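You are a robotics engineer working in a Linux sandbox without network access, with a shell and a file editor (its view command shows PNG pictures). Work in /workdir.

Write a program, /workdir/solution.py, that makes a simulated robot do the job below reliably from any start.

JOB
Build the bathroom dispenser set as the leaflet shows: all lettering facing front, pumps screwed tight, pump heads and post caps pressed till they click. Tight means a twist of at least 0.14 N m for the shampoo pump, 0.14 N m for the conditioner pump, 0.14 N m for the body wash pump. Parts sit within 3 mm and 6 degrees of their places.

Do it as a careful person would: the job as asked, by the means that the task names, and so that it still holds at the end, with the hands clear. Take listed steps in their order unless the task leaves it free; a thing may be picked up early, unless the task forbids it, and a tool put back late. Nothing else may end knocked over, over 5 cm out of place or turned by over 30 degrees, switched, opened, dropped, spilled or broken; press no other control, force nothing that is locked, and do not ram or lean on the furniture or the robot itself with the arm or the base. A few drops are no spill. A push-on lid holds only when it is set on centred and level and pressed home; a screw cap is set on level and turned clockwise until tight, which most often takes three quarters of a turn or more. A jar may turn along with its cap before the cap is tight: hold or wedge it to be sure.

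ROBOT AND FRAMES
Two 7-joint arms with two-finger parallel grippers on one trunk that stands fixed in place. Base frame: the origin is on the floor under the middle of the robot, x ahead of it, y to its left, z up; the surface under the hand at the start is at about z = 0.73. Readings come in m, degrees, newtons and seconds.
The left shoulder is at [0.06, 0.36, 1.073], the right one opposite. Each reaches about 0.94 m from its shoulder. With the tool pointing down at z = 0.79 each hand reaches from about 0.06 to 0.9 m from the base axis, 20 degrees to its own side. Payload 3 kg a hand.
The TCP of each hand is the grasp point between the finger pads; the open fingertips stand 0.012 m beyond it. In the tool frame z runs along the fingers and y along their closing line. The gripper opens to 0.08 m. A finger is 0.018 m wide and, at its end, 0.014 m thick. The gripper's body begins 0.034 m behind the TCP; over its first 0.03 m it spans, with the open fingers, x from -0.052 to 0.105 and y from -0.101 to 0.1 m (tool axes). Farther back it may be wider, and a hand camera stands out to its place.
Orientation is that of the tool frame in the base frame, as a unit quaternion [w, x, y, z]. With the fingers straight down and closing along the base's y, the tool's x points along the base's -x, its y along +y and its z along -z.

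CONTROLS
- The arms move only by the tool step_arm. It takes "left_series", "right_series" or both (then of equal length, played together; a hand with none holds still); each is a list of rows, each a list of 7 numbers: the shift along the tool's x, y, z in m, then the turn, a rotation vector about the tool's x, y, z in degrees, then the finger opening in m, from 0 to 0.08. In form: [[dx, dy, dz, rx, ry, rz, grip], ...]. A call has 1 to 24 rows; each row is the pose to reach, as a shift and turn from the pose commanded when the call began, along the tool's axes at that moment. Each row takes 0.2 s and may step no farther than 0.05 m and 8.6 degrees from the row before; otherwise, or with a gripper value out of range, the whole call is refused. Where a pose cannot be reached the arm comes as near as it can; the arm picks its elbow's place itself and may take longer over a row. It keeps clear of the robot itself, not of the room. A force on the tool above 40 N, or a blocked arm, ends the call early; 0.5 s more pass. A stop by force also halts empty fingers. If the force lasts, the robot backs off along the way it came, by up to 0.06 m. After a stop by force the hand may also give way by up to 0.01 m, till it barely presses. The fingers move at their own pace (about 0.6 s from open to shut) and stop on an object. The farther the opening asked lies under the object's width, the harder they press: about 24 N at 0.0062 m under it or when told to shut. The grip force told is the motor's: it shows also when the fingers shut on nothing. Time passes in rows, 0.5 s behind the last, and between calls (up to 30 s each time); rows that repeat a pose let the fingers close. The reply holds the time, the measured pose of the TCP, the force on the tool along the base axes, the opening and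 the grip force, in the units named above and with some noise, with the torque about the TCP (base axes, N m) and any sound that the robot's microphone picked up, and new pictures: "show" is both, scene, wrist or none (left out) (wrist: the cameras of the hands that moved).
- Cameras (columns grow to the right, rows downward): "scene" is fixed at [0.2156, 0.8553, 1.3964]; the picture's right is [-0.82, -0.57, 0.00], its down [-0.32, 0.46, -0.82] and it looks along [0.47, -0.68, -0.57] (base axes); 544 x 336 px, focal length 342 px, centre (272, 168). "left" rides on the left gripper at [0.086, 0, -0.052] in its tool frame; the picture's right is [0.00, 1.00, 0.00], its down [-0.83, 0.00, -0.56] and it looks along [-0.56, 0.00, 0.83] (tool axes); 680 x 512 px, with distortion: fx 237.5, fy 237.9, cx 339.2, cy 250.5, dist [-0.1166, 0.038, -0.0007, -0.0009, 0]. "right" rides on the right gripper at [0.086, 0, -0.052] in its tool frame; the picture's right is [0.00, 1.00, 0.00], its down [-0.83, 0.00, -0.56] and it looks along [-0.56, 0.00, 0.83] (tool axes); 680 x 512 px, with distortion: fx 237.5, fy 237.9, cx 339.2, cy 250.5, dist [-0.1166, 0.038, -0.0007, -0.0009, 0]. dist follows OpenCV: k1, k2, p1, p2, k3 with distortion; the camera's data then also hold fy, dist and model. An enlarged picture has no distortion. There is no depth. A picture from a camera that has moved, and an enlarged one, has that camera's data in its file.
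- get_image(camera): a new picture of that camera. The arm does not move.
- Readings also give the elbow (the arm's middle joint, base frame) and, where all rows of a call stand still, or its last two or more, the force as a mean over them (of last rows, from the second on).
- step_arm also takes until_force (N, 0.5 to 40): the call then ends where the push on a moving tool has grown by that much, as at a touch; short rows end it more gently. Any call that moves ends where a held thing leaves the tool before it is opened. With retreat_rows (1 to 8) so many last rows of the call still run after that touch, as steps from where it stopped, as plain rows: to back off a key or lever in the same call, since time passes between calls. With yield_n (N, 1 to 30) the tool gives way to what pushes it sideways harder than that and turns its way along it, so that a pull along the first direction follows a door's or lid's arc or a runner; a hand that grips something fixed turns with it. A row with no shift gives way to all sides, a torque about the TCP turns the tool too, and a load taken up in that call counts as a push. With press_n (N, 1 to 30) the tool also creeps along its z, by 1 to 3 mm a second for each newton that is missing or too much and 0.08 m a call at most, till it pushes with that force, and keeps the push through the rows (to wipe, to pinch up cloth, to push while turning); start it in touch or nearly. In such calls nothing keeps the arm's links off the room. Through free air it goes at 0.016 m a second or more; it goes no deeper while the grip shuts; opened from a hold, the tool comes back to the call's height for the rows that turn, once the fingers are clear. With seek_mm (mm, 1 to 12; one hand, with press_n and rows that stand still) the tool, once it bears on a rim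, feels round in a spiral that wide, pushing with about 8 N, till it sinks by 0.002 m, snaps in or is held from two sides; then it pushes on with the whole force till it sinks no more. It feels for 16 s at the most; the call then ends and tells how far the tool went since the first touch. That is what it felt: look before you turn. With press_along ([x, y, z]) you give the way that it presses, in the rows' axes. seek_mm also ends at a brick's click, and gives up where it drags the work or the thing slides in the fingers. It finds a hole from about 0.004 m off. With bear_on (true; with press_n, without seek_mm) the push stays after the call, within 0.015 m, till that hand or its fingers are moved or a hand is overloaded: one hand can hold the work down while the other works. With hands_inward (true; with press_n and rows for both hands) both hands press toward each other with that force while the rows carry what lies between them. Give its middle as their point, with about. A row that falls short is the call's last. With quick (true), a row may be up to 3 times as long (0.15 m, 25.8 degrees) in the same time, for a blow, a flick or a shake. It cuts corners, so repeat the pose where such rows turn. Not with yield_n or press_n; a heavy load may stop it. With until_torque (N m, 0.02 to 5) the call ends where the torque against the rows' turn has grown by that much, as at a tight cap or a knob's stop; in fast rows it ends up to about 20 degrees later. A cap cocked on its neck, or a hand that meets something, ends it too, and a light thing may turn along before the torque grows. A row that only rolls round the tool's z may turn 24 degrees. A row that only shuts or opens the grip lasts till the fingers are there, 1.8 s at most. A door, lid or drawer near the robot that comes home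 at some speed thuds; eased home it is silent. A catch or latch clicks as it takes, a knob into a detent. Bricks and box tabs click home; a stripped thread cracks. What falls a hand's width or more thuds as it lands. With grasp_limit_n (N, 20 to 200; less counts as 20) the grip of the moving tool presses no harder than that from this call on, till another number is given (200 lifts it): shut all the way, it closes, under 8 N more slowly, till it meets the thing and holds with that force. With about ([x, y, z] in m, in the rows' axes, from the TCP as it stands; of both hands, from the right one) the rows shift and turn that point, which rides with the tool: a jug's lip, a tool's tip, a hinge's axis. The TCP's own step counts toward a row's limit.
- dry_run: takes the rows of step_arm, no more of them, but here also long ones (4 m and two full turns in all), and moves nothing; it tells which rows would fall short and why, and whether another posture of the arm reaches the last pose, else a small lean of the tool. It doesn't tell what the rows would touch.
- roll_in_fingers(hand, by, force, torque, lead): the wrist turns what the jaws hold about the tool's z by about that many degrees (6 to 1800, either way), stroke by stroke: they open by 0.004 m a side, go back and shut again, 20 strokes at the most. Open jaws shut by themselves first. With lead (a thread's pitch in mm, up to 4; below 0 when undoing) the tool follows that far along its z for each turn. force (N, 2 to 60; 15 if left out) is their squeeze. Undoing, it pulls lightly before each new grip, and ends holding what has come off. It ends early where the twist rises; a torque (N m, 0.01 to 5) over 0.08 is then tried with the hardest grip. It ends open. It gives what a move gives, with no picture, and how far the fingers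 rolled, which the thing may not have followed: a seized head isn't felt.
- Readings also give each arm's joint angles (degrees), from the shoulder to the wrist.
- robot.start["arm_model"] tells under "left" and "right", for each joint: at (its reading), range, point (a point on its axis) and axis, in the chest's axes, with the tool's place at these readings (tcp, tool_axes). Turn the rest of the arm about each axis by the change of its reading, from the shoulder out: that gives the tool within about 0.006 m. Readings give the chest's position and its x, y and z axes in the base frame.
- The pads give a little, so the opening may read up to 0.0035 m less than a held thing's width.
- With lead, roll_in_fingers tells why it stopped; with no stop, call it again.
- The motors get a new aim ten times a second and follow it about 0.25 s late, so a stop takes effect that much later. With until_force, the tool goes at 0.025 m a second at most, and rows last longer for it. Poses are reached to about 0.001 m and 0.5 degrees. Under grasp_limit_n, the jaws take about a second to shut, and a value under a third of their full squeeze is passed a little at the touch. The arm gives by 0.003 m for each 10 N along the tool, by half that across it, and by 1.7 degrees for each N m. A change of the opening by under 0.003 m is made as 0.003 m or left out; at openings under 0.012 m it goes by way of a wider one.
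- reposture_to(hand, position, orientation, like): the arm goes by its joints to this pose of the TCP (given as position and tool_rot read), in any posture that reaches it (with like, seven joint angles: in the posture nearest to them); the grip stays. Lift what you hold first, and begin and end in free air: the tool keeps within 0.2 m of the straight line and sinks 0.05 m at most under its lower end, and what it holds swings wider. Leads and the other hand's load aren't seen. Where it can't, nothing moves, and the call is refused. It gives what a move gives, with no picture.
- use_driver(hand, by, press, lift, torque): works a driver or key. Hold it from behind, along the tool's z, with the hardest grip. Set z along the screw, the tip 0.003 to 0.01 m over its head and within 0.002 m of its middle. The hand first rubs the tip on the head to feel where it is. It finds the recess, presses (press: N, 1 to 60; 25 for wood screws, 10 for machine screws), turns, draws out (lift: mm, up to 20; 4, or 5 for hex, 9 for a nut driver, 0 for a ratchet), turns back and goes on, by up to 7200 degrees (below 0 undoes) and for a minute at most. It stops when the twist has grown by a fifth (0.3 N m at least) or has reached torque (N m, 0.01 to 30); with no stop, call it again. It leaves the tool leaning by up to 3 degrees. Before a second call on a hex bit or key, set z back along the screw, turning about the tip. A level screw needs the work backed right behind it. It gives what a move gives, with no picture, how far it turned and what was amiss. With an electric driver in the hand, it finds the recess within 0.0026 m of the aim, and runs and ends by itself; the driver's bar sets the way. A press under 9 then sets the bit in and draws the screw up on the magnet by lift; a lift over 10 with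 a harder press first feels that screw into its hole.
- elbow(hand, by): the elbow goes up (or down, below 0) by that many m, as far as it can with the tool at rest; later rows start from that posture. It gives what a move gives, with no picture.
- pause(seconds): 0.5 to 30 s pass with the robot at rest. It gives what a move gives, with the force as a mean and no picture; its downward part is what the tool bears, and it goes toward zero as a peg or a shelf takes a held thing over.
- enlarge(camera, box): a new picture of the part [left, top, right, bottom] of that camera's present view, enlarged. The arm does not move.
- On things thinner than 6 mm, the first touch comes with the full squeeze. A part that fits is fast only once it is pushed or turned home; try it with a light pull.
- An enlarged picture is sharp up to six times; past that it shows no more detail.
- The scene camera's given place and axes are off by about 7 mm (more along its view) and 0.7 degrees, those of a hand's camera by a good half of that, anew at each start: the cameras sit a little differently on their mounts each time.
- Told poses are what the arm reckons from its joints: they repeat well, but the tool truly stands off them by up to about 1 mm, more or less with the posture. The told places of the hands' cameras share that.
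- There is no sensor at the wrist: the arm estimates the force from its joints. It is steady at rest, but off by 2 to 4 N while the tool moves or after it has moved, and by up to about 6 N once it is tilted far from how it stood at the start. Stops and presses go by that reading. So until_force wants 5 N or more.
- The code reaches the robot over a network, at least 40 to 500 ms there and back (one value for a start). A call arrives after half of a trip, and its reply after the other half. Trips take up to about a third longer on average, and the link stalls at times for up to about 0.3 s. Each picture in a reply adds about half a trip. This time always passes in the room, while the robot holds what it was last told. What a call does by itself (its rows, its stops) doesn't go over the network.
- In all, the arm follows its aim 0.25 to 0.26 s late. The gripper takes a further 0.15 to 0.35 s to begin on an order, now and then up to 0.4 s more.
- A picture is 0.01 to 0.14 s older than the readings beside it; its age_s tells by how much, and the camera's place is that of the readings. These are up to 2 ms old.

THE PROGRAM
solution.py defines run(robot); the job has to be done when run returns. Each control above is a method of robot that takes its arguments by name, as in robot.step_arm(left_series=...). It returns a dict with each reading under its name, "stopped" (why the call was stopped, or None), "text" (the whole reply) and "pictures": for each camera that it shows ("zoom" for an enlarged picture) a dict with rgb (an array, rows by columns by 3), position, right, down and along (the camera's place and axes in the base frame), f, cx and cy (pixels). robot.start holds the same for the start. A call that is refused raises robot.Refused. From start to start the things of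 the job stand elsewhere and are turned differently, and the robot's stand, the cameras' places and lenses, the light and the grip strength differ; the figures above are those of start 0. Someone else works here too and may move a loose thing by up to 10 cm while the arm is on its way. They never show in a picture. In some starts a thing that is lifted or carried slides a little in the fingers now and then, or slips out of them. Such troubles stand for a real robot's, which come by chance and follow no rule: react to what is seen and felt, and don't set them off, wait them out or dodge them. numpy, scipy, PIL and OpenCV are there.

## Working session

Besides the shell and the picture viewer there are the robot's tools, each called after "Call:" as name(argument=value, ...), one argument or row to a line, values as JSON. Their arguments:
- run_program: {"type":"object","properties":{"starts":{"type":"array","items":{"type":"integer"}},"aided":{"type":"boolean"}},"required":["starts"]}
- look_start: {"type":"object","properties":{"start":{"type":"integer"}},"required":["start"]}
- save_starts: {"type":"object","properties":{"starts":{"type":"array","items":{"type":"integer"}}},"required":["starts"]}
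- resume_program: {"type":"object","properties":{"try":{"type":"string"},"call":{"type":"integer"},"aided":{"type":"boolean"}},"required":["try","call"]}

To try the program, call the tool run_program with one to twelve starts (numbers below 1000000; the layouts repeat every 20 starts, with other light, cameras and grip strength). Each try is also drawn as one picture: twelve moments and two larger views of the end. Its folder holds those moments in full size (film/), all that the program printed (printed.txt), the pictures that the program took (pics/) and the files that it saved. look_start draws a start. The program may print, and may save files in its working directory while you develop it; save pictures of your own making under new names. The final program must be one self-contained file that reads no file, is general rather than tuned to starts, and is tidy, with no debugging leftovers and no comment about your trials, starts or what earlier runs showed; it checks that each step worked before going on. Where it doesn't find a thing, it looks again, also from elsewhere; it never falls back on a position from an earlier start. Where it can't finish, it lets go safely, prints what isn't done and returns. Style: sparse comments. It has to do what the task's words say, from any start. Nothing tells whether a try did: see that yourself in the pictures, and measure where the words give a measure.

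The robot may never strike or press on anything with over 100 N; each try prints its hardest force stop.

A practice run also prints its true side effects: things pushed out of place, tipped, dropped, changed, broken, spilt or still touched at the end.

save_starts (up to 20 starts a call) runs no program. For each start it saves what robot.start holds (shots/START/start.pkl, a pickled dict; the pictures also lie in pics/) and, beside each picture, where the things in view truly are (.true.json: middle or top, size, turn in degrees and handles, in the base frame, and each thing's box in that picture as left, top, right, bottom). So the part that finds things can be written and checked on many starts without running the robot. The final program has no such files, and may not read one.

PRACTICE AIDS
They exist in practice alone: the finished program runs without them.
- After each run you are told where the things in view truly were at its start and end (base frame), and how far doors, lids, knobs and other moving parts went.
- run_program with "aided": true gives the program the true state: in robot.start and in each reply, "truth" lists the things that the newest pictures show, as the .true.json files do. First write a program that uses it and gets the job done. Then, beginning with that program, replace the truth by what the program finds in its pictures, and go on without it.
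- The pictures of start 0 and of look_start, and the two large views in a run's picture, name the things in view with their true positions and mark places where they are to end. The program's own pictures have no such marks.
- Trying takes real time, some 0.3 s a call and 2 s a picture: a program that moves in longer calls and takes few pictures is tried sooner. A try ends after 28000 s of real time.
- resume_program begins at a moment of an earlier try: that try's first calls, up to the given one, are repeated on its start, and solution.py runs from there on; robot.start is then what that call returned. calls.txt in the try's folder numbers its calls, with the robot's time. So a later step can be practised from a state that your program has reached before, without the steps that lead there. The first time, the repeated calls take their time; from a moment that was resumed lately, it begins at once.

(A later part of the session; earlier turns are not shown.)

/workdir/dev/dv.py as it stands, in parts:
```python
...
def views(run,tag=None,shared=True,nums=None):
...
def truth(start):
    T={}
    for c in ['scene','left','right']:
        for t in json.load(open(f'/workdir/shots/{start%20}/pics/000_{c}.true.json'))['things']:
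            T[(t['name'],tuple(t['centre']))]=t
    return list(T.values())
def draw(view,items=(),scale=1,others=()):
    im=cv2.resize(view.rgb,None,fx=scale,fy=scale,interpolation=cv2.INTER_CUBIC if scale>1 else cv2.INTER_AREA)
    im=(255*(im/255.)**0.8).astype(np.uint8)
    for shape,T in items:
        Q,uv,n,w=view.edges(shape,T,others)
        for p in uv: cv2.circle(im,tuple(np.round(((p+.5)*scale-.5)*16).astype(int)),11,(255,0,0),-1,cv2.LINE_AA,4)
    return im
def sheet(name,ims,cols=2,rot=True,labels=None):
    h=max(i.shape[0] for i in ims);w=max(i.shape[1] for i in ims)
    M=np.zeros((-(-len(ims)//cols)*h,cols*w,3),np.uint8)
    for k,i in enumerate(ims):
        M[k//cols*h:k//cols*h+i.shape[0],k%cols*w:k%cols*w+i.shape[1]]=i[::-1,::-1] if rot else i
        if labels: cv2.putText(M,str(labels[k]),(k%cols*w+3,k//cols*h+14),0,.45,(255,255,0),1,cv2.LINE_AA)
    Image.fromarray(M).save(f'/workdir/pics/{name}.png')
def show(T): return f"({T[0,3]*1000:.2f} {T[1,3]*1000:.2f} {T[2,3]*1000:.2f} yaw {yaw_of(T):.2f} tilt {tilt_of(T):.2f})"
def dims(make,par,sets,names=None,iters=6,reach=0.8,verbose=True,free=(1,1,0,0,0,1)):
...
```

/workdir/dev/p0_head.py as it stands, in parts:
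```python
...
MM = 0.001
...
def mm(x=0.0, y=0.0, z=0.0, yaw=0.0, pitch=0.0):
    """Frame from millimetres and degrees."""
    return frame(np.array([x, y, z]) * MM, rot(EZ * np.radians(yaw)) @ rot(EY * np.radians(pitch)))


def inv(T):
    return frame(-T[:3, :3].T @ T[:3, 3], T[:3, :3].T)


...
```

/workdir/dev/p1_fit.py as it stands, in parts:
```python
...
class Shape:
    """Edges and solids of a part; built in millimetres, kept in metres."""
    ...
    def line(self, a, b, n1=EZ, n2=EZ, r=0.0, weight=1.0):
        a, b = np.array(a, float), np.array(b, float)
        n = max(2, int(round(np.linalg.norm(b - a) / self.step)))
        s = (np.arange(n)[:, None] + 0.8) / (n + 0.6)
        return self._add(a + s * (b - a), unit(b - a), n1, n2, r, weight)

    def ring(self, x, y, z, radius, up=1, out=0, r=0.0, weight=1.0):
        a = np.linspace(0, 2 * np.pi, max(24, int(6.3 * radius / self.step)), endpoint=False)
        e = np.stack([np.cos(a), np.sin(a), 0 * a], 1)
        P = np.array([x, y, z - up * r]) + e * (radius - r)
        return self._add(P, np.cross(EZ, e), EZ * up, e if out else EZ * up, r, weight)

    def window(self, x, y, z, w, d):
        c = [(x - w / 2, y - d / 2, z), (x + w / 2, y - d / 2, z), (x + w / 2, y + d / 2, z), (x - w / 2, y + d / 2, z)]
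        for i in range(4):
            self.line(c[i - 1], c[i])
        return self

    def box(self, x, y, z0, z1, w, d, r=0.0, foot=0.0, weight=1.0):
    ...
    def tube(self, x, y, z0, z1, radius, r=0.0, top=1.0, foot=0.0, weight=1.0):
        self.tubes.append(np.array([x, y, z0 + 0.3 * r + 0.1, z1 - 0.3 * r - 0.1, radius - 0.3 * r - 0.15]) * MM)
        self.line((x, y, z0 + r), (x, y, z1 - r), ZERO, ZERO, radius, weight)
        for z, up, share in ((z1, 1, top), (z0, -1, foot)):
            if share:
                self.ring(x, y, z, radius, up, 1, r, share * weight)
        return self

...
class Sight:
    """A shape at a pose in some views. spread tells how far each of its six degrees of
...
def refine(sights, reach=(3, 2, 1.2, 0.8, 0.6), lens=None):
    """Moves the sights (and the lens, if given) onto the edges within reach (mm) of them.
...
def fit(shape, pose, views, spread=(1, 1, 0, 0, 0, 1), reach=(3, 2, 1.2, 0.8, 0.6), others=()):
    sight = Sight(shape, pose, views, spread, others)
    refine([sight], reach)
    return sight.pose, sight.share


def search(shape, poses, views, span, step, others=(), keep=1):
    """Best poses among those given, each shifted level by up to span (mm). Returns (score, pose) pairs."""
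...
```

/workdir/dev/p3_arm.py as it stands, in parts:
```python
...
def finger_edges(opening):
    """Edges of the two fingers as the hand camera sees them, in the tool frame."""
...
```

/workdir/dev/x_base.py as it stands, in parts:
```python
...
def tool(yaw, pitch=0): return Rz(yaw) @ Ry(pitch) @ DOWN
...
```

View /workdir/pics/a.png

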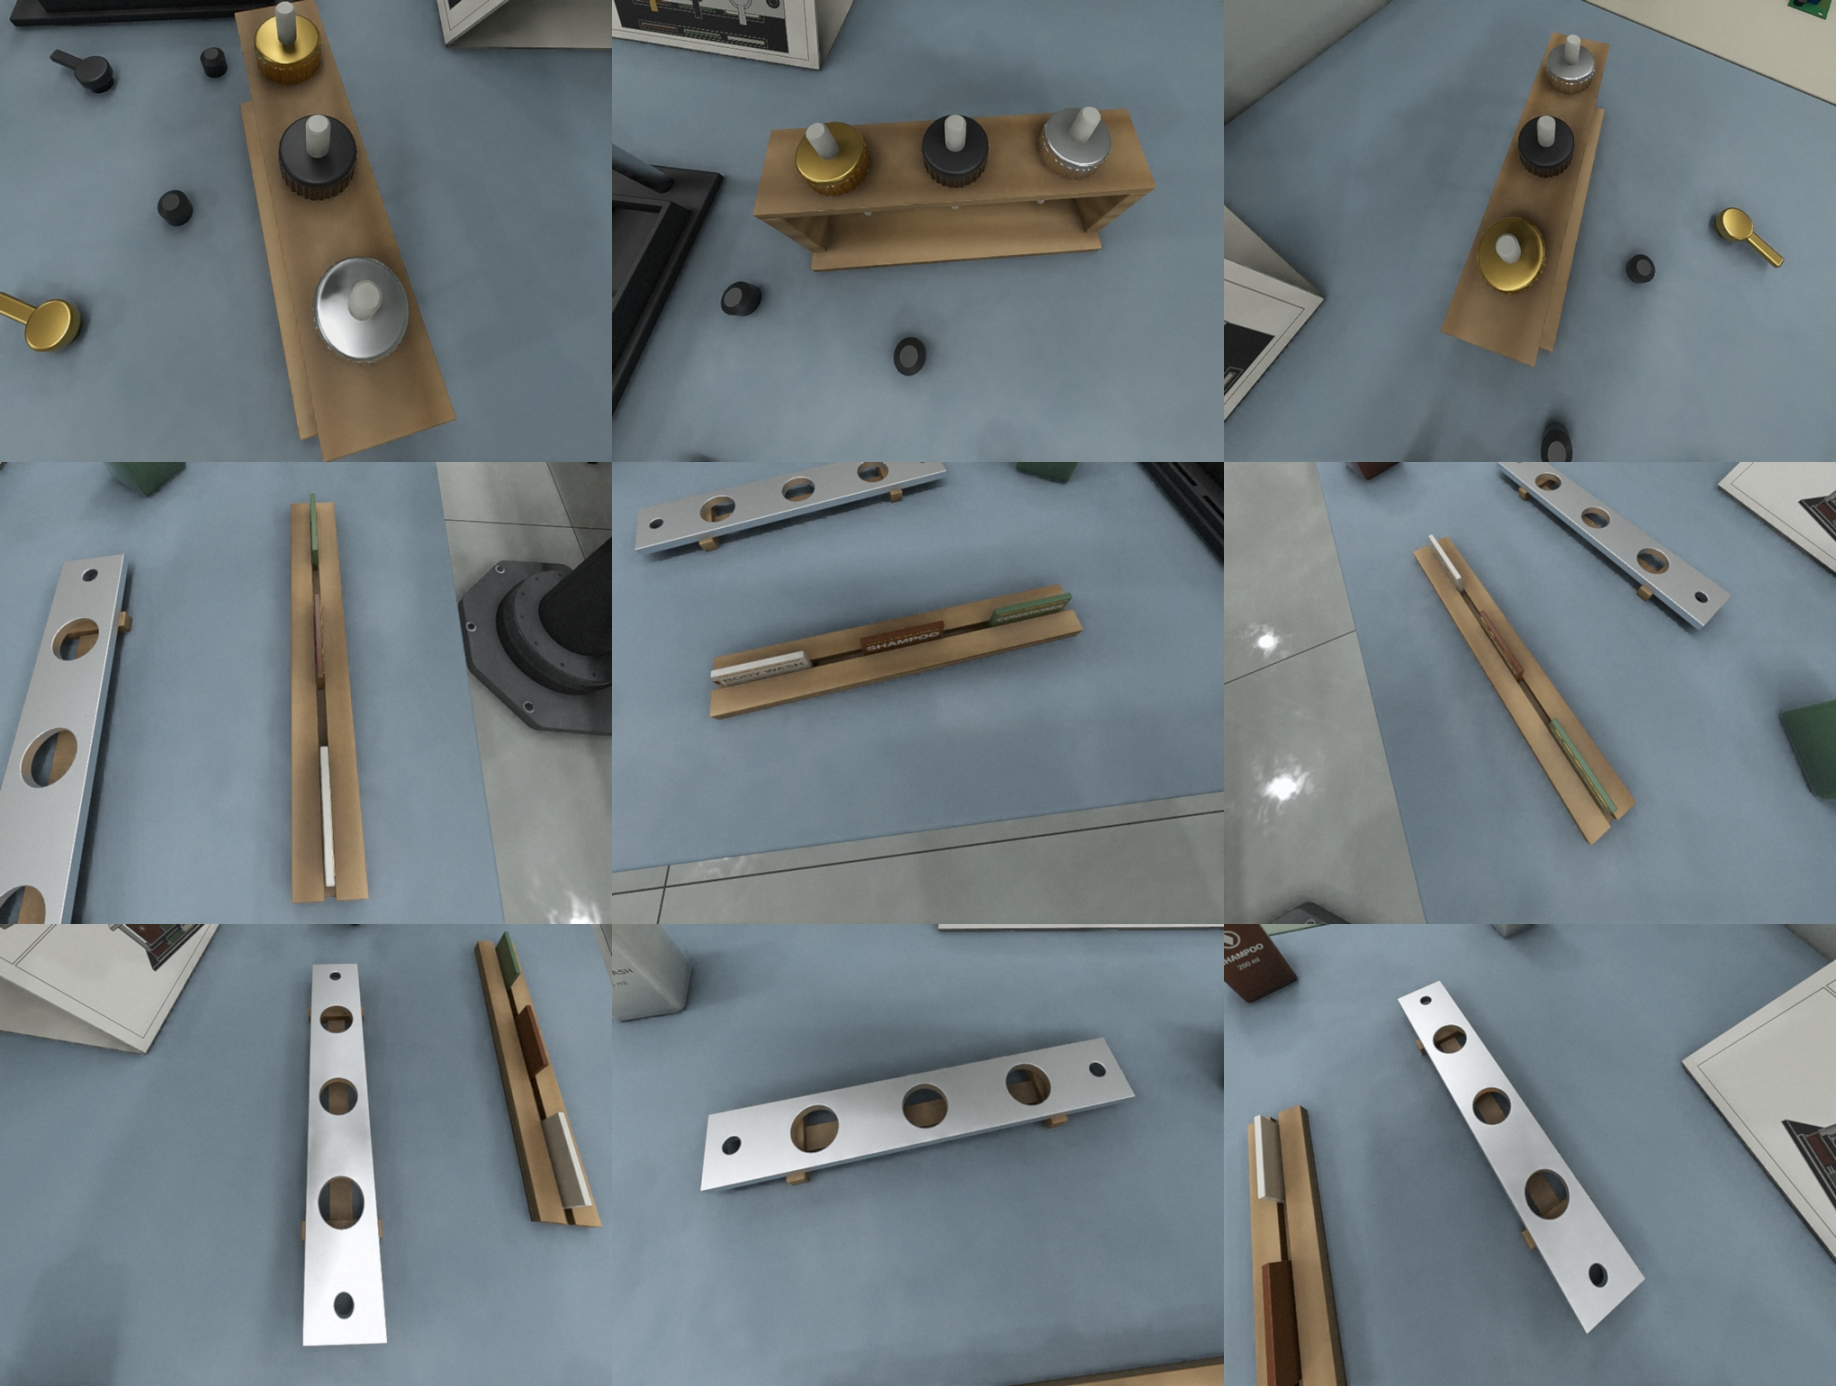

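```bash
cd /workdir/dev; cat > p2_parts.py <<'EOF'


# ---------------------------------------------------------------- the parts (mm, origin under the middle, front toward -y)

PITCH, POCKET_Y, FLOOR, SLOT_Y, POST_X, POST_TOP, PIN_TOP = 62.5, 14.77, 10.0, -42.8, 107.0, 108.0, 128.0
SHOULDER, NECK_TOP = 95.0, 122.0


def stand_shape():
    s = Shape(4).box(0, 0, 0, FLOOR, 240, 100, foot=0.3)
    s.box(0, POCKET_Y, FLOOR, 34, 183, 58).box(0, SLOT_Y, FLOOR, 17.9, 182.2, 11)
    for x in (-PITCH, 0, PITCH):
        s.window(x, POCKET_Y, 34, 50.4, 50.4).window(x, SLOT_Y, 17.9, 52.3, 5.6)
    for x in (-POST_X, POST_X):
        s.tube(x, POCKET_Y, FLOOR, POST_TOP, 6).tube(x, POCKET_Y, POST_TOP, PIN_TOP, 4, 1.0)
    return s


def bottle_shape(w=48, h=SHOULDER, r=2.5, neck=12.15, top=NECK_TOP, bore=8.5):
    return Shape(2.5).box(0, 0, 0, h, w, w, r, foot=0.3).tube(0, 0, h, top, neck).ring(0, 0, top, bore)


def bar_shape(l=240, w=40, t=8, big=13.15, small=4.8):
    s = Shape(3).box(0, 0, 0, t, l, w, foot=0.5)
    for x, radius in ((-POST_X, small), (-PITCH, big), (0, big), (PITCH, big), (POST_X, small)):
        s.ring(x, 0, t, radius)
    return s


def cap_shape(r=9, h=15, top=19, r2=5):
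    s = Shape(1).tube(0, 0, 0, h, r, foot=0.6)
    s.tubes.append(np.array([0, 0, h, top - 0.1, r2]) * MM)
    return s.ring(0, 0, top, r2)


def head_shape(r=12, z0=9.6, z1=20, f=2, skirt=8.8, l=36, w=8.5, s0=13, s1=19):
    s = Shape(1.2).tube(0, 0, z0, z1, r, f, foot=1).tube(0, 0, 0, z0, skirt, top=0, foot=0.5)
    return s.box(0, -(l + 8) / 2, s0, s1, w, l - 8, 1.0, foot=1)


def pump_shape(r=16, h=16, f=1.0, stem=3.9, top=37, tube=2.5):
    s = Shape(1.5).tube(0, 0, 0, h, r, f, foot=0.6).tube(0, 0, h, top, stem, 0.8)
    return s.tube(0, 0, -84, 0, tube, top=0, weight=0.2)


def plate_shape(l=50, t=4, h=28):
    return Shape(1.2).box(0, 0, 0, h, l, t, foot=0.3)


def pump_rack_shape(l=187, w=44, z0=92, z1=100, bw=62, bh=8, wall=8):
    s = Shape(4).box(0, 0, z0, z1, l, w, foot=0.5).box(0, 0, 0, bh, l, bw, foot=0.3)
    return s.box(-(l - wall) / 2, 0, bh, z0, wall, w).box((l - wall) / 2, 0, bh, z0, wall, w)


def plate_rack_shape(l=232, w=34, h=15, slot=5):
    s = Shape(4).box(0, 0, 0, h, l, w, foot=0.3)
    return s.line((-l / 2, slot / 2, h), (l / 2, slot / 2, h)).line((-l / 2, -slot / 2, h), (l / 2, -slot / 2, h))


def bar_rest_shape(x=66, t=8, w=50, h=12, spine=12, sh=5):
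    return Shape(2).box(-x, 0, 0, h, t, w).box(x, 0, 0, h, t, w).box(0, 0, 0, sh, 2 * x, spine)


STAND, BOTTLE, BAR, CAP, HEAD = stand_shape(), bottle_shape(), bar_shape(), cap_shape(), head_shape()
PUMP, PLATE, PUMP_RACK, PLATE_RACK, BAR_REST = pump_shape(), plate_shape(), pump_rack_shape(), plate_rack_shape(), bar_rest_shape()
EOF
cat >> dv.py <<'EOF'
def tpose(start,name,k=0):
    t=[t for t in truth(start) if t['name']==name][k]; c=np.array(t['centre'])*1000; z=t['foot_top_z'][0]*1000
    T=mm(c[0],c[1],z,t['yaw'])
    if name.endswith('head'): T=T@mm(0,12,0)
    if name.endswith('pump'): T=T@mm(0,0,84)
    return T
def calib(V,side,T0,use=('stand','survey','far'),fingers=True,verbose=True):
    vs=[v for v in V if v.side==side]; lens=vs[0].lens; lens.error=np.zeros(6)
    S=[]
    fv=[v for v in vs if v.tag=='fingers'][0]
    if fingers:
        if fv.opening is not None: fv.gap=fv.opening; fv.opening=None
        S.append(Sight(finger_edges(fv.gap),fv.tool,[fv],np.zeros(6)))
    st=Sight(STAND,T0,[v for v in vs if v.tag in use],(1,1,.003,0,0,1))
    refine(S+[st],(7,6,5,4,3,2.5,2,1.5,1.2,.8,.6,.6),lens)
    if verbose: print(side,np.round(lens.error*1000,2),show(st.pose),[round(s.share,2) for s in S+[st]])
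    return st.pose
def defaults(f):
    import inspect
    return {k:v.default for k,v in inspect.signature(f).parameters.items()}
EOF
cat > t12.py <<'EOF'
from dv import *
for run in sorted(glob.glob('/workdir/runs/01[01]_*')):
    s=int(run.split('start')[1]); V=views(run); T0=tpose(s,'dispenser stand'); print(s,show(T0))
    for side in ('left','right'):
        t=time.time(); calib(V,side,T0)
        calib(V,side,T0,use=('survey','far'))
    print(time.time()-t)
EOF
python3 t12.py
```

```text
10 (694.00 -49.00 730.00 yaw 49.00 tilt 0.00)
left [ 0.82  1.71 -5.28  1.13 -2.71  3.49] (692.98 -47.72 728.75 yaw 49.23 tilt 0.00) [np.float64(0.82), np.float64(0.8)]
left [ 0.54  1.4  -5.09 -2.46 -0.83  1.95] (694.93 -47.24 729.26 yaw 49.38 tilt 0.00) [np.float64(0.82), np.float64(0.81)]
right [-0.95  3.06  5.42  5.46  2.22 -2.61] (693.28 -48.17 730.53 yaw 49.10 tilt 0.00) [np.float64(0.54), np.float64(0.81)]
right [ 0.34  1.12  2.51  3.96  4.75 -1.69] (690.22 -46.09 733.64 yaw 49.14 tilt 0.00) [np.float64(0.47), np.float64(0.79)]
1.1488323211669922
16 (522.00 -154.00 730.00 yaw -17.00 tilt 0.00)
left [ 0.01 -1.05 -0.15  0.06  5.77  6.22] (521.01 -152.35 729.84 yaw -17.08 tilt 0.00) [np.float64(0.56), np.float64(0.77)]
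left [ 1.47 -0.52  1.28 -1.9  -0.48  5.5 ] (523.21 -154.73 728.81 yaw -17.33 tilt 0.00) [np.float64(0.89), np.float64(0.69)]
right [-0.94 -1.26 -0.44 -0.21  1.68  5.83] (522.94 -152.47 730.11 yaw -17.13 tilt 0.00) [np.float64(0.73), np.float64(0.73)]
right [-0.66 -1.04 -0.09 -1.56  0.7   4.9 ] (523.87 -152.89 730.03 yaw -17.14 tilt 0.00) [np.float64(0.88), np.float64(0.7)]
1.0906922817230225
0 (662.00 17.00 730.00 yaw -174.00 tilt 0.00)
left [-0.56 -0.51  4.42 -3.91  0.71  7.18] (661.07 15.42 729.91 yaw -174.04 tilt 0.00) [np.float64(0.59), np.float64(0.8)]
left [ 0.16  0.27  5.12 -1.15 -1.17  6.32] (661.00 14.93 729.30 yaw -174.03 tilt 0.00) [np.float64(0.92), np.float64(0.77)]
right [ 2.54 -0.8  -4.47 -6.23 -7.43  0.17] (661.52 16.03 730.37 yaw -174.05 tilt 0.00) [np.float64(0.61), np.float64(0.83)]
right [ 1.36  0.06 -3.1  -4.2  -5.58  0.61] (662.00 15.67 730.05 yaw -173.90 tilt 0.00) [np.float64(0.96), np.float64(0.83)]
0.9295949935913086
1 (510.00 -96.00 730.00 yaw 6.00 tilt 0.00)
left [-2.4  -1.22  7.74  4.75  6.28 -3.77] (509.25 -94.99 727.91 yaw 6.05 tilt 0.00) [np.float64(0.95), np.float64(0.73)]
left [ 0.51 -1.19  0.92  3.08  0.12 -1.99] (505.02 -96.16 729.43 yaw 5.89 tilt 0.00) [np.float64(0.44), np.float64(0.6)]
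right [-4.57  3.76  1.06 -1.63  4.23  2.12] (509.18 -94.38 730.11 yaw 5.91 tilt 0.00) [np.float64(0.16), np.float64(0.67)]
right [ 1.18  1.8  -1.03  0.14 -4.89 -4.95] (505.57 -94.09 728.69 yaw 5.98 tilt 0.00) [np.float64(0.54), np.float64(0.57)]
0.8905935287475586
14 (676.00 6.00 730.00 yaw 171.00 tilt 0.00)
left [-0.79 -4.43 -3.82 -1.23  3.92  8.36] (675.72 3.80 730.37 yaw 171.42 tilt 0.00) [np.float64(0.69), np.float64(0.8)]
left [-0.47 -4.   -3.5  -0.83  2.59  7.33] (676.11 3.45 730.75 yaw 171.39 tilt 0.00) [np.float64(0.89), np.float64(0.77)]
right [-0.26  3.65  0.02 -3.13  0.06  1.11] (674.98 5.51 730.37 yaw 171.45 tilt 0.00) [np.float64(0.48), np.float64(0.83)]
right [-0.56  3.24  0.07 -6.22 -0.99  2.3 ] (676.47 4.68 731.13 yaw 171.48 tilt 0.00) [np.float64(0.62), np.float64(0.81)]
0.93546462059021
15 (603.00 75.00 730.00 yaw 97.00 tilt 0.00)
left [-0.12  1.99 -5.65 -6.4   6.46 -0.48] (600.96 74.55 730.79 yaw 96.98 tilt 0.00) [np.float64(0.57), np.float64(0.79)]
left [ 0.75  3.05 -4.66 -2.39  4.1  -1.44] (600.61 74.62 730.62 yaw 97.04 tilt 0.00) [np.float64(0.9), np.float64(0.76)]
right [ 2.87  3.    2.1   7.1  -4.37 -4.37] (600.88 75.41 729.38 yaw 96.94 tilt 0.00) [np.float64(0.58), np.float64(0.79)]
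right [ 1.77  3.28  2.85  5.77  1.39 -4.57] (601.26 76.68 729.80 yaw 96.86 tilt 0.00) [np.float64(0.96), np.float64(0.7)]
0.9291262626647949
18 (591.00 -11.00 730.00 yaw 19.00 tilt 0.00)
left [-3.64  1.7   3.13  4.66  7.83  3.63] (590.85 -8.65 729.45 yaw 18.83 tilt 0.00) [np.float64(0.58), np.float64(0.83)]
left [-3.04  2.04  4.15  1.46  7.06  1.71] (593.14 -8.42 729.88 yaw 18.69 tilt 0.00) [np.float64(0.94), np.float64(0.79)]
right [ 6.24 -1.82 -8.47 -3.16 -2.41 -5.37] (591.02 -8.98 730.22 yaw 18.69 tilt 0.00) [np.float64(0.55), np.float64(0.81)]
right [ 1.49  1.65 -1.09  0.01 -2.13 -6.17] (596.30 -13.90 726.16 yaw 18.69 tilt 0.00) [np.float64(0.49), np.float64(0.79)]
0.9999589920043945
3 (675.00 -168.00 730.00 yaw -176.00 tilt 0.00)
left [ 0.51  3.02 -4.66  3.6   1.65 -3.73] (674.90 -171.43 730.41 yaw -176.17 tilt 0.00) [np.float64(0.95), np.float64(0.83)]
left [ 0.51  3.02 -4.66  3.6   1.65 -3.73] (674.90 -171.43 730.41 yaw -176.17 tilt 0.00) [np.float64(0.95), np.float64(0.83)]
right [ 0.21  3.95 -5.49  2.16  2.34  5.83] (675.38 -170.04 730.44 yaw -175.97 tilt 0.00) [np.float64(0.53), np.float64(0.78)]
right [-0.28  4.08 -4.57 -0.44  2.    5.9 ] (677.31 -170.82 730.78 yaw -176.07 tilt 0.00) [np.float64(0.85), np.float64(0.75)]
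1.0100114345550537
6 (589.00 21.00 730.00 yaw 6.00 tilt 0.00)
left [ 4.48 -0.22 -7.8   1.76  8.27  0.24] (589.12 22.38 730.23 yaw 6.11 tilt 0.00) [np.float64(0.62), np.float64(0.82)]
left [ 1.3  -2.16 -2.36  3.56 -3.25 -5.58] (589.62 13.92 726.00 yaw 6.00 tilt 0.00) [np.float64(0.37), np.float64(0.74)]
right [  1.91   1.93 -11.55  -1.11 -11.11  -0.37] (589.02 21.97 730.50 yaw 5.98 tilt 0.00) [np.float64(0.57), np.float64(0.79)]
right [-1.29  4.22 -6.5   4.25 -9.17 -1.2 ] (590.99 19.51 727.19 yaw 6.02 tilt 0.00) [np.float64(0.57), np.float64(0.75)]
1.106480360031128
8 (683.00 -30.00 730.00 yaw -171.00 tilt 0.00)
left [-0.29 -1.37  6.98 -7.49 -1.6   3.21] (683.37 -31.18 729.82 yaw -171.17 tilt 0.00) [np.float64(0.67), np.float64(0.8)]
left [ 2.71 -2.41  3.63 -4.46 -3.36  2.55] (679.46 -29.63 731.08 yaw -171.15 tilt 0.00) [np.float64(0.53), np.float64(0.78)]
right [ 0.92  3.12  7.35  0.45 -3.79 -2.09] (683.44 -31.12 730.15 yaw -171.08 tilt 0.00) [np.float64(0.31), np.float64(0.83)]
right [ 2.3   1.19  4.82 -1.09 -4.03 -1.52] (681.16 -29.92 731.79 yaw -171.15 tilt 0.00) [np.float64(0.54), np.float64(0.83)]
0.9725332260131836
9 (496.00 65.00 730.00 yaw -116.00 tilt 0.00)
left [-1.19  0.19  1.76  8.12  7.44  2.26] (497.57 64.73 730.16 yaw -115.42 tilt 0.00) [np.float64(0.96), np.float64(0.78)]
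left [-0.29 -0.27  2.04  2.43  0.78  4.8 ] (496.92 63.95 727.91 yaw -115.79 tilt 0.00) [np.float64(0.96), np.float64(0.6)]
right [-1.99 -2.78  0.1   2.65 -3.52 -2.15] (497.45 64.71 730.31 yaw -115.70 tilt 0.00) [np.float64(0.6), np.float64(0.81)]
right [-2.53 -1.8   0.94  6.71 -3.52 -0.81] (498.10 66.64 726.38 yaw -115.79 tilt 0.00) [np.float64(0.95), np.float64(0.78)]
0.8082218170166016
```

```bash
cd /workdir/dev; cat > t13.py <<'EOF'
from dv import *
np.set_printoptions(suppress=True,linewidth=200)
for run in sorted(glob.glob('/workdir/runs/01[01]_*')):
    s=int(run.split('start')[1]); V=views(run); T0=tpose(s,'dispenser stand')
    for side in ('left','right'):
        vs=[v for v in V if v.side==side]
        if sum(v.tag=='stand' for v in vs)<3: continue
        lens=vs[0].lens
        T=calib(V,side,T0@mm(0,1.5),use=('stand',),fingers=False,verbose=False)
        st=Sight(STAND,T,[v for v in vs if v.tag in('stand','survey','far')],(1,1,.003,0,0,1))
        refine([st],(4,3,2,1.5,1.2,.8,.6,.6),lens); T=st.pose
        fv=[v for v in vs if v.tag=='fingers'][0]; gap=fv.opening; fv.opening=None
        F,q=fit(finger_edges(gap),fv.tool,[fv],(1,1,1,0,0,0),(3,2.5,2,1.5,1,.7,.5,.4,.3))
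        per=[(inv(T)@fit(STAND,T,[v],(1,1,1,0,0,1),(1.5,1,.6))[0])[:3,3]*1000 for v in vs if v.tag=='stand']
        print(s,side,np.round(lens.error*1000,1),'mount',np.round(lens.mount[:3,3]*1000,1),'z',round(T[2,3]*1000,1),'d',np.round((inv(T0)@T)[:2,3]*1000,1),'fingers',np.round((inv(fv.tool)@F)[:3,3]*1000,2),round(q,2),round(gap*1000,2),np.abs(per).max().round(2))
EOF
python3 t13.py
```

```text
10 left [ 0.6 -0.7 -2.5 -0.1 -2.3  4.7] mount [ 85.7  -1.3 -51.4] z 725.1 d [0.3 1.6] fingers [ 0.38 -0.33  3.65] 0.68 80.1 0.88
10 right [-0.6  4.5  3.4  5.8  1.5 -3.1] mount [ 86.8   0.2 -51.7] z 732.8 d [0.2 1.1] fingers [ 0.67  0.92 -2.97] 0.73 80.1 0.23
16 left [-0.1 -1.3 -0.5 -1.6  5.6  7.5] mount [ 85.4   0.  -51.4] z 730.2 d [-1.5  1.2] fingers [ 1.63 -1.06 -0.85] 0.71 79.9 0.38
16 right [-1.1 -1.4 -0.8 -1.3  2.1  5.8] mount [ 86.7   0.2 -51.8] z 730.4 d [0.5 1.7] fingers [ 0.66 -0.29 -0.36] 0.76 79.9 0.42
0 left [-0.7  1.2  2.  -3.9  1.   7.5] mount [ 86.6   1.4 -51.7] z 732.8 d [1.1 1.5] fingers [ 0.92 -0.75 -3.56] 0.75 80.0 0.33
0 right [ 2.9 -2.3 -2.1 -5.8 -8.2 -0.4] mount [ 86.1  -0.4 -51.8] z 727.4 d [0.6 0.9] fingers [1.19 1.34 2.1 ] 0.91 80.0 0.36
1 left [-0.4  0.7  2.9 -1.3 -0.6 -3. ] mount [ 86.3  -1.4 -51.8] z 734.8 d [-0.7  1.3] fingers [-1.5  -0.04  0.97] 0.3 80.1 0.51
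1 right [  0.1   1.9   1.7  -9.1 -11.   -5.8] mount [ 86.6   0.6 -51.8] z 730.8 d [-0.5  2. ] fingers [ 1.44  0.72 -0.93] 0.89 80.1 0.39
14 left [-0.9 -4.9 -3.4 -1.8  4.2  8.7] mount [ 86.4  -1.4 -51.7] z 729.7 d [-0.   2.2] fingers [ 0.64 -0.41  0.34] 0.72 80.0 0.31
14 right [ 0.   2.7  1.4 -3.1 -0.5  0.7] mount [ 86.4   0.5 -52. ] z 728.5 d [1.  0.6] fingers [0.84 1.41 1.23] 0.87 80.0 0.19
15 left [ 0.1 -0.8 -1.8 -6.9  5.9 -0.7] mount [ 87.2  -0.8 -51.6] z 726.1 d [-0.2  2. ] fingers [ 1.28 -0.53  4.37] 0.73 79.9 0.38
15 right [ 3.1  2.4  1.9  4.3 -4.6 -4.6] mount [ 86.1   0.5 -52.1] z 730.0 d [0.6 2.1] fingers [ 1.17  0.7  -0.46] 0.95 79.9 0.38
18 left [-3.5  2.4  1.7  3.8  7.4  3.7] mount [ 85.2  -0.6 -51.9] z 731.1 d [0.7 2.3] fingers [ 1.19 -0.55 -1.86] 0.77 80.0 0.6
18 right [ 6.7 -4.2 -4.9 -2.9 -3.4 -6. ] mount [ 87.1   0.3 -52. ] z 725.6 d [0.7 1.9] fingers [0.85 0.91 3.86] 0.94 80.0 0.31
3 right [ 0.5  1.  -1.   2.4  1.8  5. ] mount [ 85.9   0.1 -51.6] z 725.0 d [-0.2  2.1] fingers [ 0.75  0.82 -0.23] 0.28 80.0 0.63
6 left [ 5.1  1.  -1.6  8.4 -2.6  0.1] mount [ 87.3  -0.7 -51.9] z 725.1 d [0.8 0.8] fingers [-2.82 -1.37  4.3 ] 0.9 80.0 1.13
6 right [  2.2  -3.   -5.1  -2.2 -11.9  -0.9] mount [ 85.8   0.1 -51.3] z 722.3 d [0.2 0.9] fingers [ 1.28  0.78 -3.8 ] 0.19 80.0 0.29
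8 left [-0.4  1.4  2.8 -7.6 -1.3  3.5] mount [ 86.2  -1.4 -51.4] z 734.8 d [-0.2  1.2] fingers [ 0.63 -0.54 -0.74] 0.36 80.0 0.22
8 right [ 1.   5.   4.6  0.7 -3.9 -2.2] mount [ 86.4   0.5 -51.7] z 733.5 d [-0.3  1.2] fingers [ 0.44  1.23 -4.35] 0.74 80.0 0.45
9 left [-1.5 -0.3  0.5  4.4  7.8  5. ] mount [ 87.6  -0.6 -51.4] z 731.1 d [-0.5  1.4] fingers [ 1.   -0.57 -0.98] 0.83 79.9 0.55
9 right [-1.9 -2.2 -0.8  2.6 -3.8 -2.4] mount [ 86.3  -0.1 -51.8] z 731.4 d [-0.4  1.4] fingers [ 1.11  0.72 -1.58] 0.94 79.9 0.19
```

```bash
cd /workdir/dev; cat > t14.py <<'EOF'
from dv import *
np.set_printoptions(suppress=True,linewidth=200)
def finger_start(fv):
    gap=fv.opening; fv.opening=None; sh=finger_edges(gap)
    sc,F=search(sh,[fv.tool@mm(z=dz) for dz in np.arange(-15,15.1,1.5)],[fv],14,0.8)[0]
    F,q=fit(sh,F,[fv],(1,1,1,0,0,0),(1,.7,.5,.4))
    fv.lens.error[:3]-=fv.told[:3,:3].T@(F[:3,3]-fv.tool[:3,3])
    return Sight(sh,fv.tool,[fv],(1.5e-3,1.5e-3,0,0,0,0)),sc,q
CAL={}
for run in sorted(glob.glob('/workdir/runs/01[01]_*')):
    s=int(run.split('start')[1]); V=views(run); T0=tpose(s,'dispenser stand')@mm(0,1.5)
    for side in ('left','right'):
        vs=[v for v in V if v.side==side]; lens=vs[0].lens
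        fv=[v for v in vs if v.tag=='fingers'][0]
        t=time.time()
        F,sc,q=finger_start(fv); e0=lens.error.copy(); t1=time.time()-t
        st=Sight(STAND,T0,[v for v in vs if v.tag=='stand'] or [v for v in vs if v.tag=='survey'],(1,1,.003,0,0,1))
        refine([F,st],(4,4,3,3,2,2,1.5),lens)
        st.views=[v for v in vs if v.tag in('stand','survey','far')]
        refine([F,st],(2,1.5,1.2,.8,.6,.5),lens); T=st.pose
        per=[(inv(T)@fit(STAND,T,[v],(1,1,1,0,0,1),(1.5,1,.6))[0])[:3,3]*1000 for v in vs if v.tag=='stand'] or [0]
        print(s,side,round(sc,2),round(q,2),np.round(e0[:3]*1000,1),np.round(lens.error*1000,1),'z',round(T[2,3]*1000,1),'d',np.round((inv(T0)@T)[:2,3]*1000,1),'fingers',np.round((inv(fv.tool)@F.pose)[:2,3]*1000,2),round(F.share,2),round(st.share,2),np.abs(per).max().round(2),round(t1,1))
        CAL[s,side]=dict(error=lens.error.copy(),e0=e0,stand=T)
pickle.dump(CAL,open('CAL.pkl','wb'))
EOF
python3 t14.py
```

```text
10 left 0.75 0.82 [ 0.3  1.6 -5.2] [ 0.7  1.4 -5.4  0.2 -2.4  4.1] z 728.7 d [0.3 0.1] fingers [ 0.35 -0.18] 0.82 0.8 0.97 0.7
10 right 0.73 0.88 [-1.1  3.   6.4] [-0.7  3.   5.8  5.9  1.9 -2.7] z 730.0 d [ 0.2 -0.4] fingers [0.62 0.75] 0.88 0.83 0.25 0.6
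16 left 0.83 0.71 [ 1.  -0.5  1.4] [-0.3 -0.6  0.6  4.   7.5  4.1] z 728.7 d [-1.4 -0.2] fingers [ 0.66 -0.8 ] 0.9 0.77 0.64 0.7
16 right 0.89 0.88 [-0.9 -0.8 -0.2] [-1.  -1.6 -0.5 -1.3  1.9  5.6] z 730.0 d [0.5 0.2] fingers [ 0.7  -0.24] 0.88 0.73 0.41 0.5
0 left 0.79 0.9 [-0.3  0.4  5. ] [-0.6 -0.6  4.6 -3.7  0.8  7.1] z 729.7 d [ 1.1 -0. ] fingers [ 0.83 -0.66] 0.91 0.8 0.33 0.6
0 right 0.89 0.95 [ 0.7  0.4 -3.3] [ 2.8 -1.1 -3.7 -5.5 -7.9  0.1] z 729.4 d [ 0.6 -0.6] fingers [1.18 1.19] 0.95 0.83 0.42 0.5
1 left 0.85 0.95 [-1.6 -1.7  7.8] [-1.2 -1.2  7.5  3.9  2.5 -4.8] z 728.4 d [-0.6 -0.4] fingers [-0.04  1.08] 0.81 0.73 0.38 0.6
1 right 0.8 0.65 [-1.4  3.6  2.7] [-0.3  1.3  2.5 -9.1 -9.8 -5.5] z 729.8 d [-0.5  0.5] fingers [1.44 0.48] 0.9 0.78 0.31 0.6
14 left 0.8 0.69 [-0.7 -3.7 -3.8] [-0.9 -4.7 -3.7 -1.6  4.1  8.4] z 730.2 d [-0.1  0.7] fingers [ 0.6  -0.32] 0.89 0.8 0.37 0.5
14 right 0.89 0.95 [-1.5  4.3  1. ] [-0.   3.5  0.5 -2.  -0.6  1.3] z 729.4 d [ 0.9 -0.9] fingers [0.75 1.28] 0.95 0.83 0.23 0.5
15 left 0.85 0.91 [ 1.3  3.3 -4.8] [ 0.6  2.6 -5.1 -1.4  5.  -3.2] z 729.2 d [-0.2  0.5] fingers [0.62 0.1 ] 0.91 0.75 0.19 0.6
15 right 0.77 0.86 [2.2 2.7 3.2] [ 2.5  2.6  2.4  6.2 -3.2 -4. ] z 729.2 d [0.7 0.5] fingers [0.87 0.23] 0.96 0.77 0.27 0.6
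18 left 0.8 0.94 [-2.4  1.9  4.2] [-3.4  1.3  3.4  3.9  7.1  3.3] z 729.2 d [0.7 0.8] fingers [ 1.17 -0.39] 0.94 0.82 0.56 0.7
18 right 0.86 0.78 [ 5.8 -0.9 -8. ] [ 6.1 -2.1 -8.1 -3.1 -1.4 -6.2] z 729.5 d [0.7 0.5] fingers [0.86 0.58] 0.95 0.81 0.35 0.6
3 left 0.88 0.93 [ 1.   2.7 -4.7] [ 0.3  3.1 -4.6  3.6  1.6 -3.7] z 730.5 d [0.3 2.1] fingers [-0.04 -0.19] 0.95 0.83 0 0.6
3 right 0.78 0.57 [-0.4  3.8 -4.3] [ 0.4  3.8 -5.1  2.5  2.   5.7] z 729.9 d [-0.2  0.5] fingers [0.71 0.65] 0.85 0.78 0.65 0.5
6 left 0.81 0.91 [ 6.1  0.3 -6.4] [ 4.2 -0.5 -7.1  2.3  8.9  0.4] z 729.3 d [ 0.3 -0.2] fingers [ 1.1  -0.93] 0.92 0.82 0.31 0.8
6 right 0.83 0.93 [  0.1   2.4 -10.9] [  2.1   1.4 -11.4  -1.7 -11.7  -0.9] z 729.7 d [ 0.3 -0.6] fingers [1.06 0.6 ] 0.93 0.79 0.26 0.5
8 left 0.84 0.95 [-0.2 -0.3  7.2] [-0.3 -1.5  7.1 -7.5 -1.5  3.1] z 729.6 d [-0.2 -0.3] fingers [ 0.63 -0.4 ] 0.95 0.8 0.25 0.6
8 right 0.68 0.93 [-0.5  3.   8.3] [ 0.9  2.9  7.9  0.7 -3.7 -1.7] z 729.6 d [-0.3 -0.3] fingers [0.39 1.08] 0.9 0.83 0.37 0.7
9 left 0.77 0.78 [-0.5 -0.4  2. ] [-1.4 -0.8  1.4  5.   7.5  4.4] z 730.1 d [-0.5 -0.1] fingers [ 0.87 -0.39] 0.97 0.81 0.53 0.7
9 right 0.77 0.94 [-2.9 -2.4  1.3] [-2.  -3.   0.5  2.8 -3.6 -2. ] z 729.8 d [-0.4 -0.1] fingers [1.05 0.62] 0.95 0.81 0.24 0.6
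```

```bash
cd /workdir/dev; cat > t15.py <<'EOF'
from dv import *
np.set_printoptions(suppress=True,linewidth=200)
def stand(bh=10,bl=240,bd=100,by=0,ky=14.77,kw=183,kd=58,kh=34,pw=50.4,py=14.77,pitch=62.5,ry=-42.8,rw=182.2,rd=11,rh=17.9,sw=52.3,sd=5.6,px=107,pr=6,ph=108,nr=4,nh=128,qy=14.77):
    s=Shape(4).box(0,by,0,bh,bl,bd,foot=.3).box(0,ky,bh,kh,kw,kd).box(0,ry,bh,rh,rw,rd)
    for i in (-1,0,1): s.window(i*pitch,py,kh,pw,pw).window(i*pitch,ry,rh,sw,sd)
    for i in (-1,1): s.tube(i*px,qy,bh,ph,pr).tube(i*px,qy,ph,nh,nr,1.)
    return s
if __name__=='__main__':
  CAL=pickle.load(open('CAL.pkl','rb'))
  for s in (0,6,8,18):
    V=views(f'/workdir/runs/011_start{s}'); sets=[]
    for side in ('left','right'):
        vs=[v for v in V if v.side==side and v.tag=='stand']; vs[0].lens.error=CAL[s,side]['error']
        sets.append([CAL[s,side]['stand'],vs])
    par=defaults(stand)
    par=dims(stand,par,sets,[k for k in par if k not in('py',)],iters=4,reach=1.5,verbose=False)
    par=dims(stand,par,sets,[k for k in par if k not in('py',)],iters=3,reach=.8)
    if s==0: sheet('a',[draw(v,[(stand(**par),S[0])],1.4) for S in sets for v in S[1][:2]])
EOF
python3 t15.py
```

```text
{'bh': 9.06, 'bl': 241.46, 'bd': 99.24, 'by': -0.58, 'ky': 15.18, 'kw': 184.14, 'kd': 58.11, 'kh': 33.11, 'pw': 50.95, 'py': 14.77, 'pitch': 62.53, 'ry': -42.73, 'rw': 181.41, 'rd': 11.2, 'rh': 18.09, 'sw': 52.18, 'sd': 5.59, 'px': 106.95, 'pr': 5.9, 'ph': 107.64, 'nr': 3.92, 'nh': 126.38, 'qy': 14.85} rms 0.234
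{'bh': 8.94, 'bl': 241.48, 'bd': 99.25, 'by': -0.49, 'ky': 15.1, 'kw': 183.97, 'kd': 57.95, 'kh': 33.35, 'pw': 50.83, 'py': 14.77, 'pitch': 62.52, 'ry': -42.72, 'rw': 181.48, 'rd': 11.3, 'rh': 18.26, 'sw': 52.18, 'sd': 5.46, 'px': 106.92, 'pr': 5.91, 'ph': 107.92, 'nr': 3.91, 'nh': 126.37, 'qy': 14.73} rms 0.225
{'bh': 9.35, 'bl': 241.2, 'bd': 99.31, 'by': -0.63, 'ky': 15.06, 'kw': 183.83, 'kd': 58.01, 'kh': 33.3, 'pw': 50.84, 'py': 14.77, 'pitch': 62.53, 'ry': -42.72, 'rw': 181.51, 'rd': 11.06, 'rh': 17.83, 'sw': 52.17, 'sd': 5.59, 'px': 106.94, 'pr': 5.91, 'ph': 107.97, 'nr': 3.97, 'nh': 125.74, 'qy': 14.86} rms 0.244
{'bh': 8.28, 'bl': 242.17, 'bd': 99.31, 'by': -0.39, 'ky': 15.16, 'kw': 182.16, 'kd': 58.02, 'kh': 33.21, 'pw': 50.94, 'py': 14.77, 'pitch': 62.59, 'ry': -42.77, 'rw': 182.13, 'rd': 11.26, 'rh': 17.97, 'sw': 52.26, 'sd': 5.48, 'px': 106.97, 'pr': 5.88, 'ph': 107.7, 'nr': 3.94, 'nh': 126.02, 'qy': 14.7} rms 0.239
```

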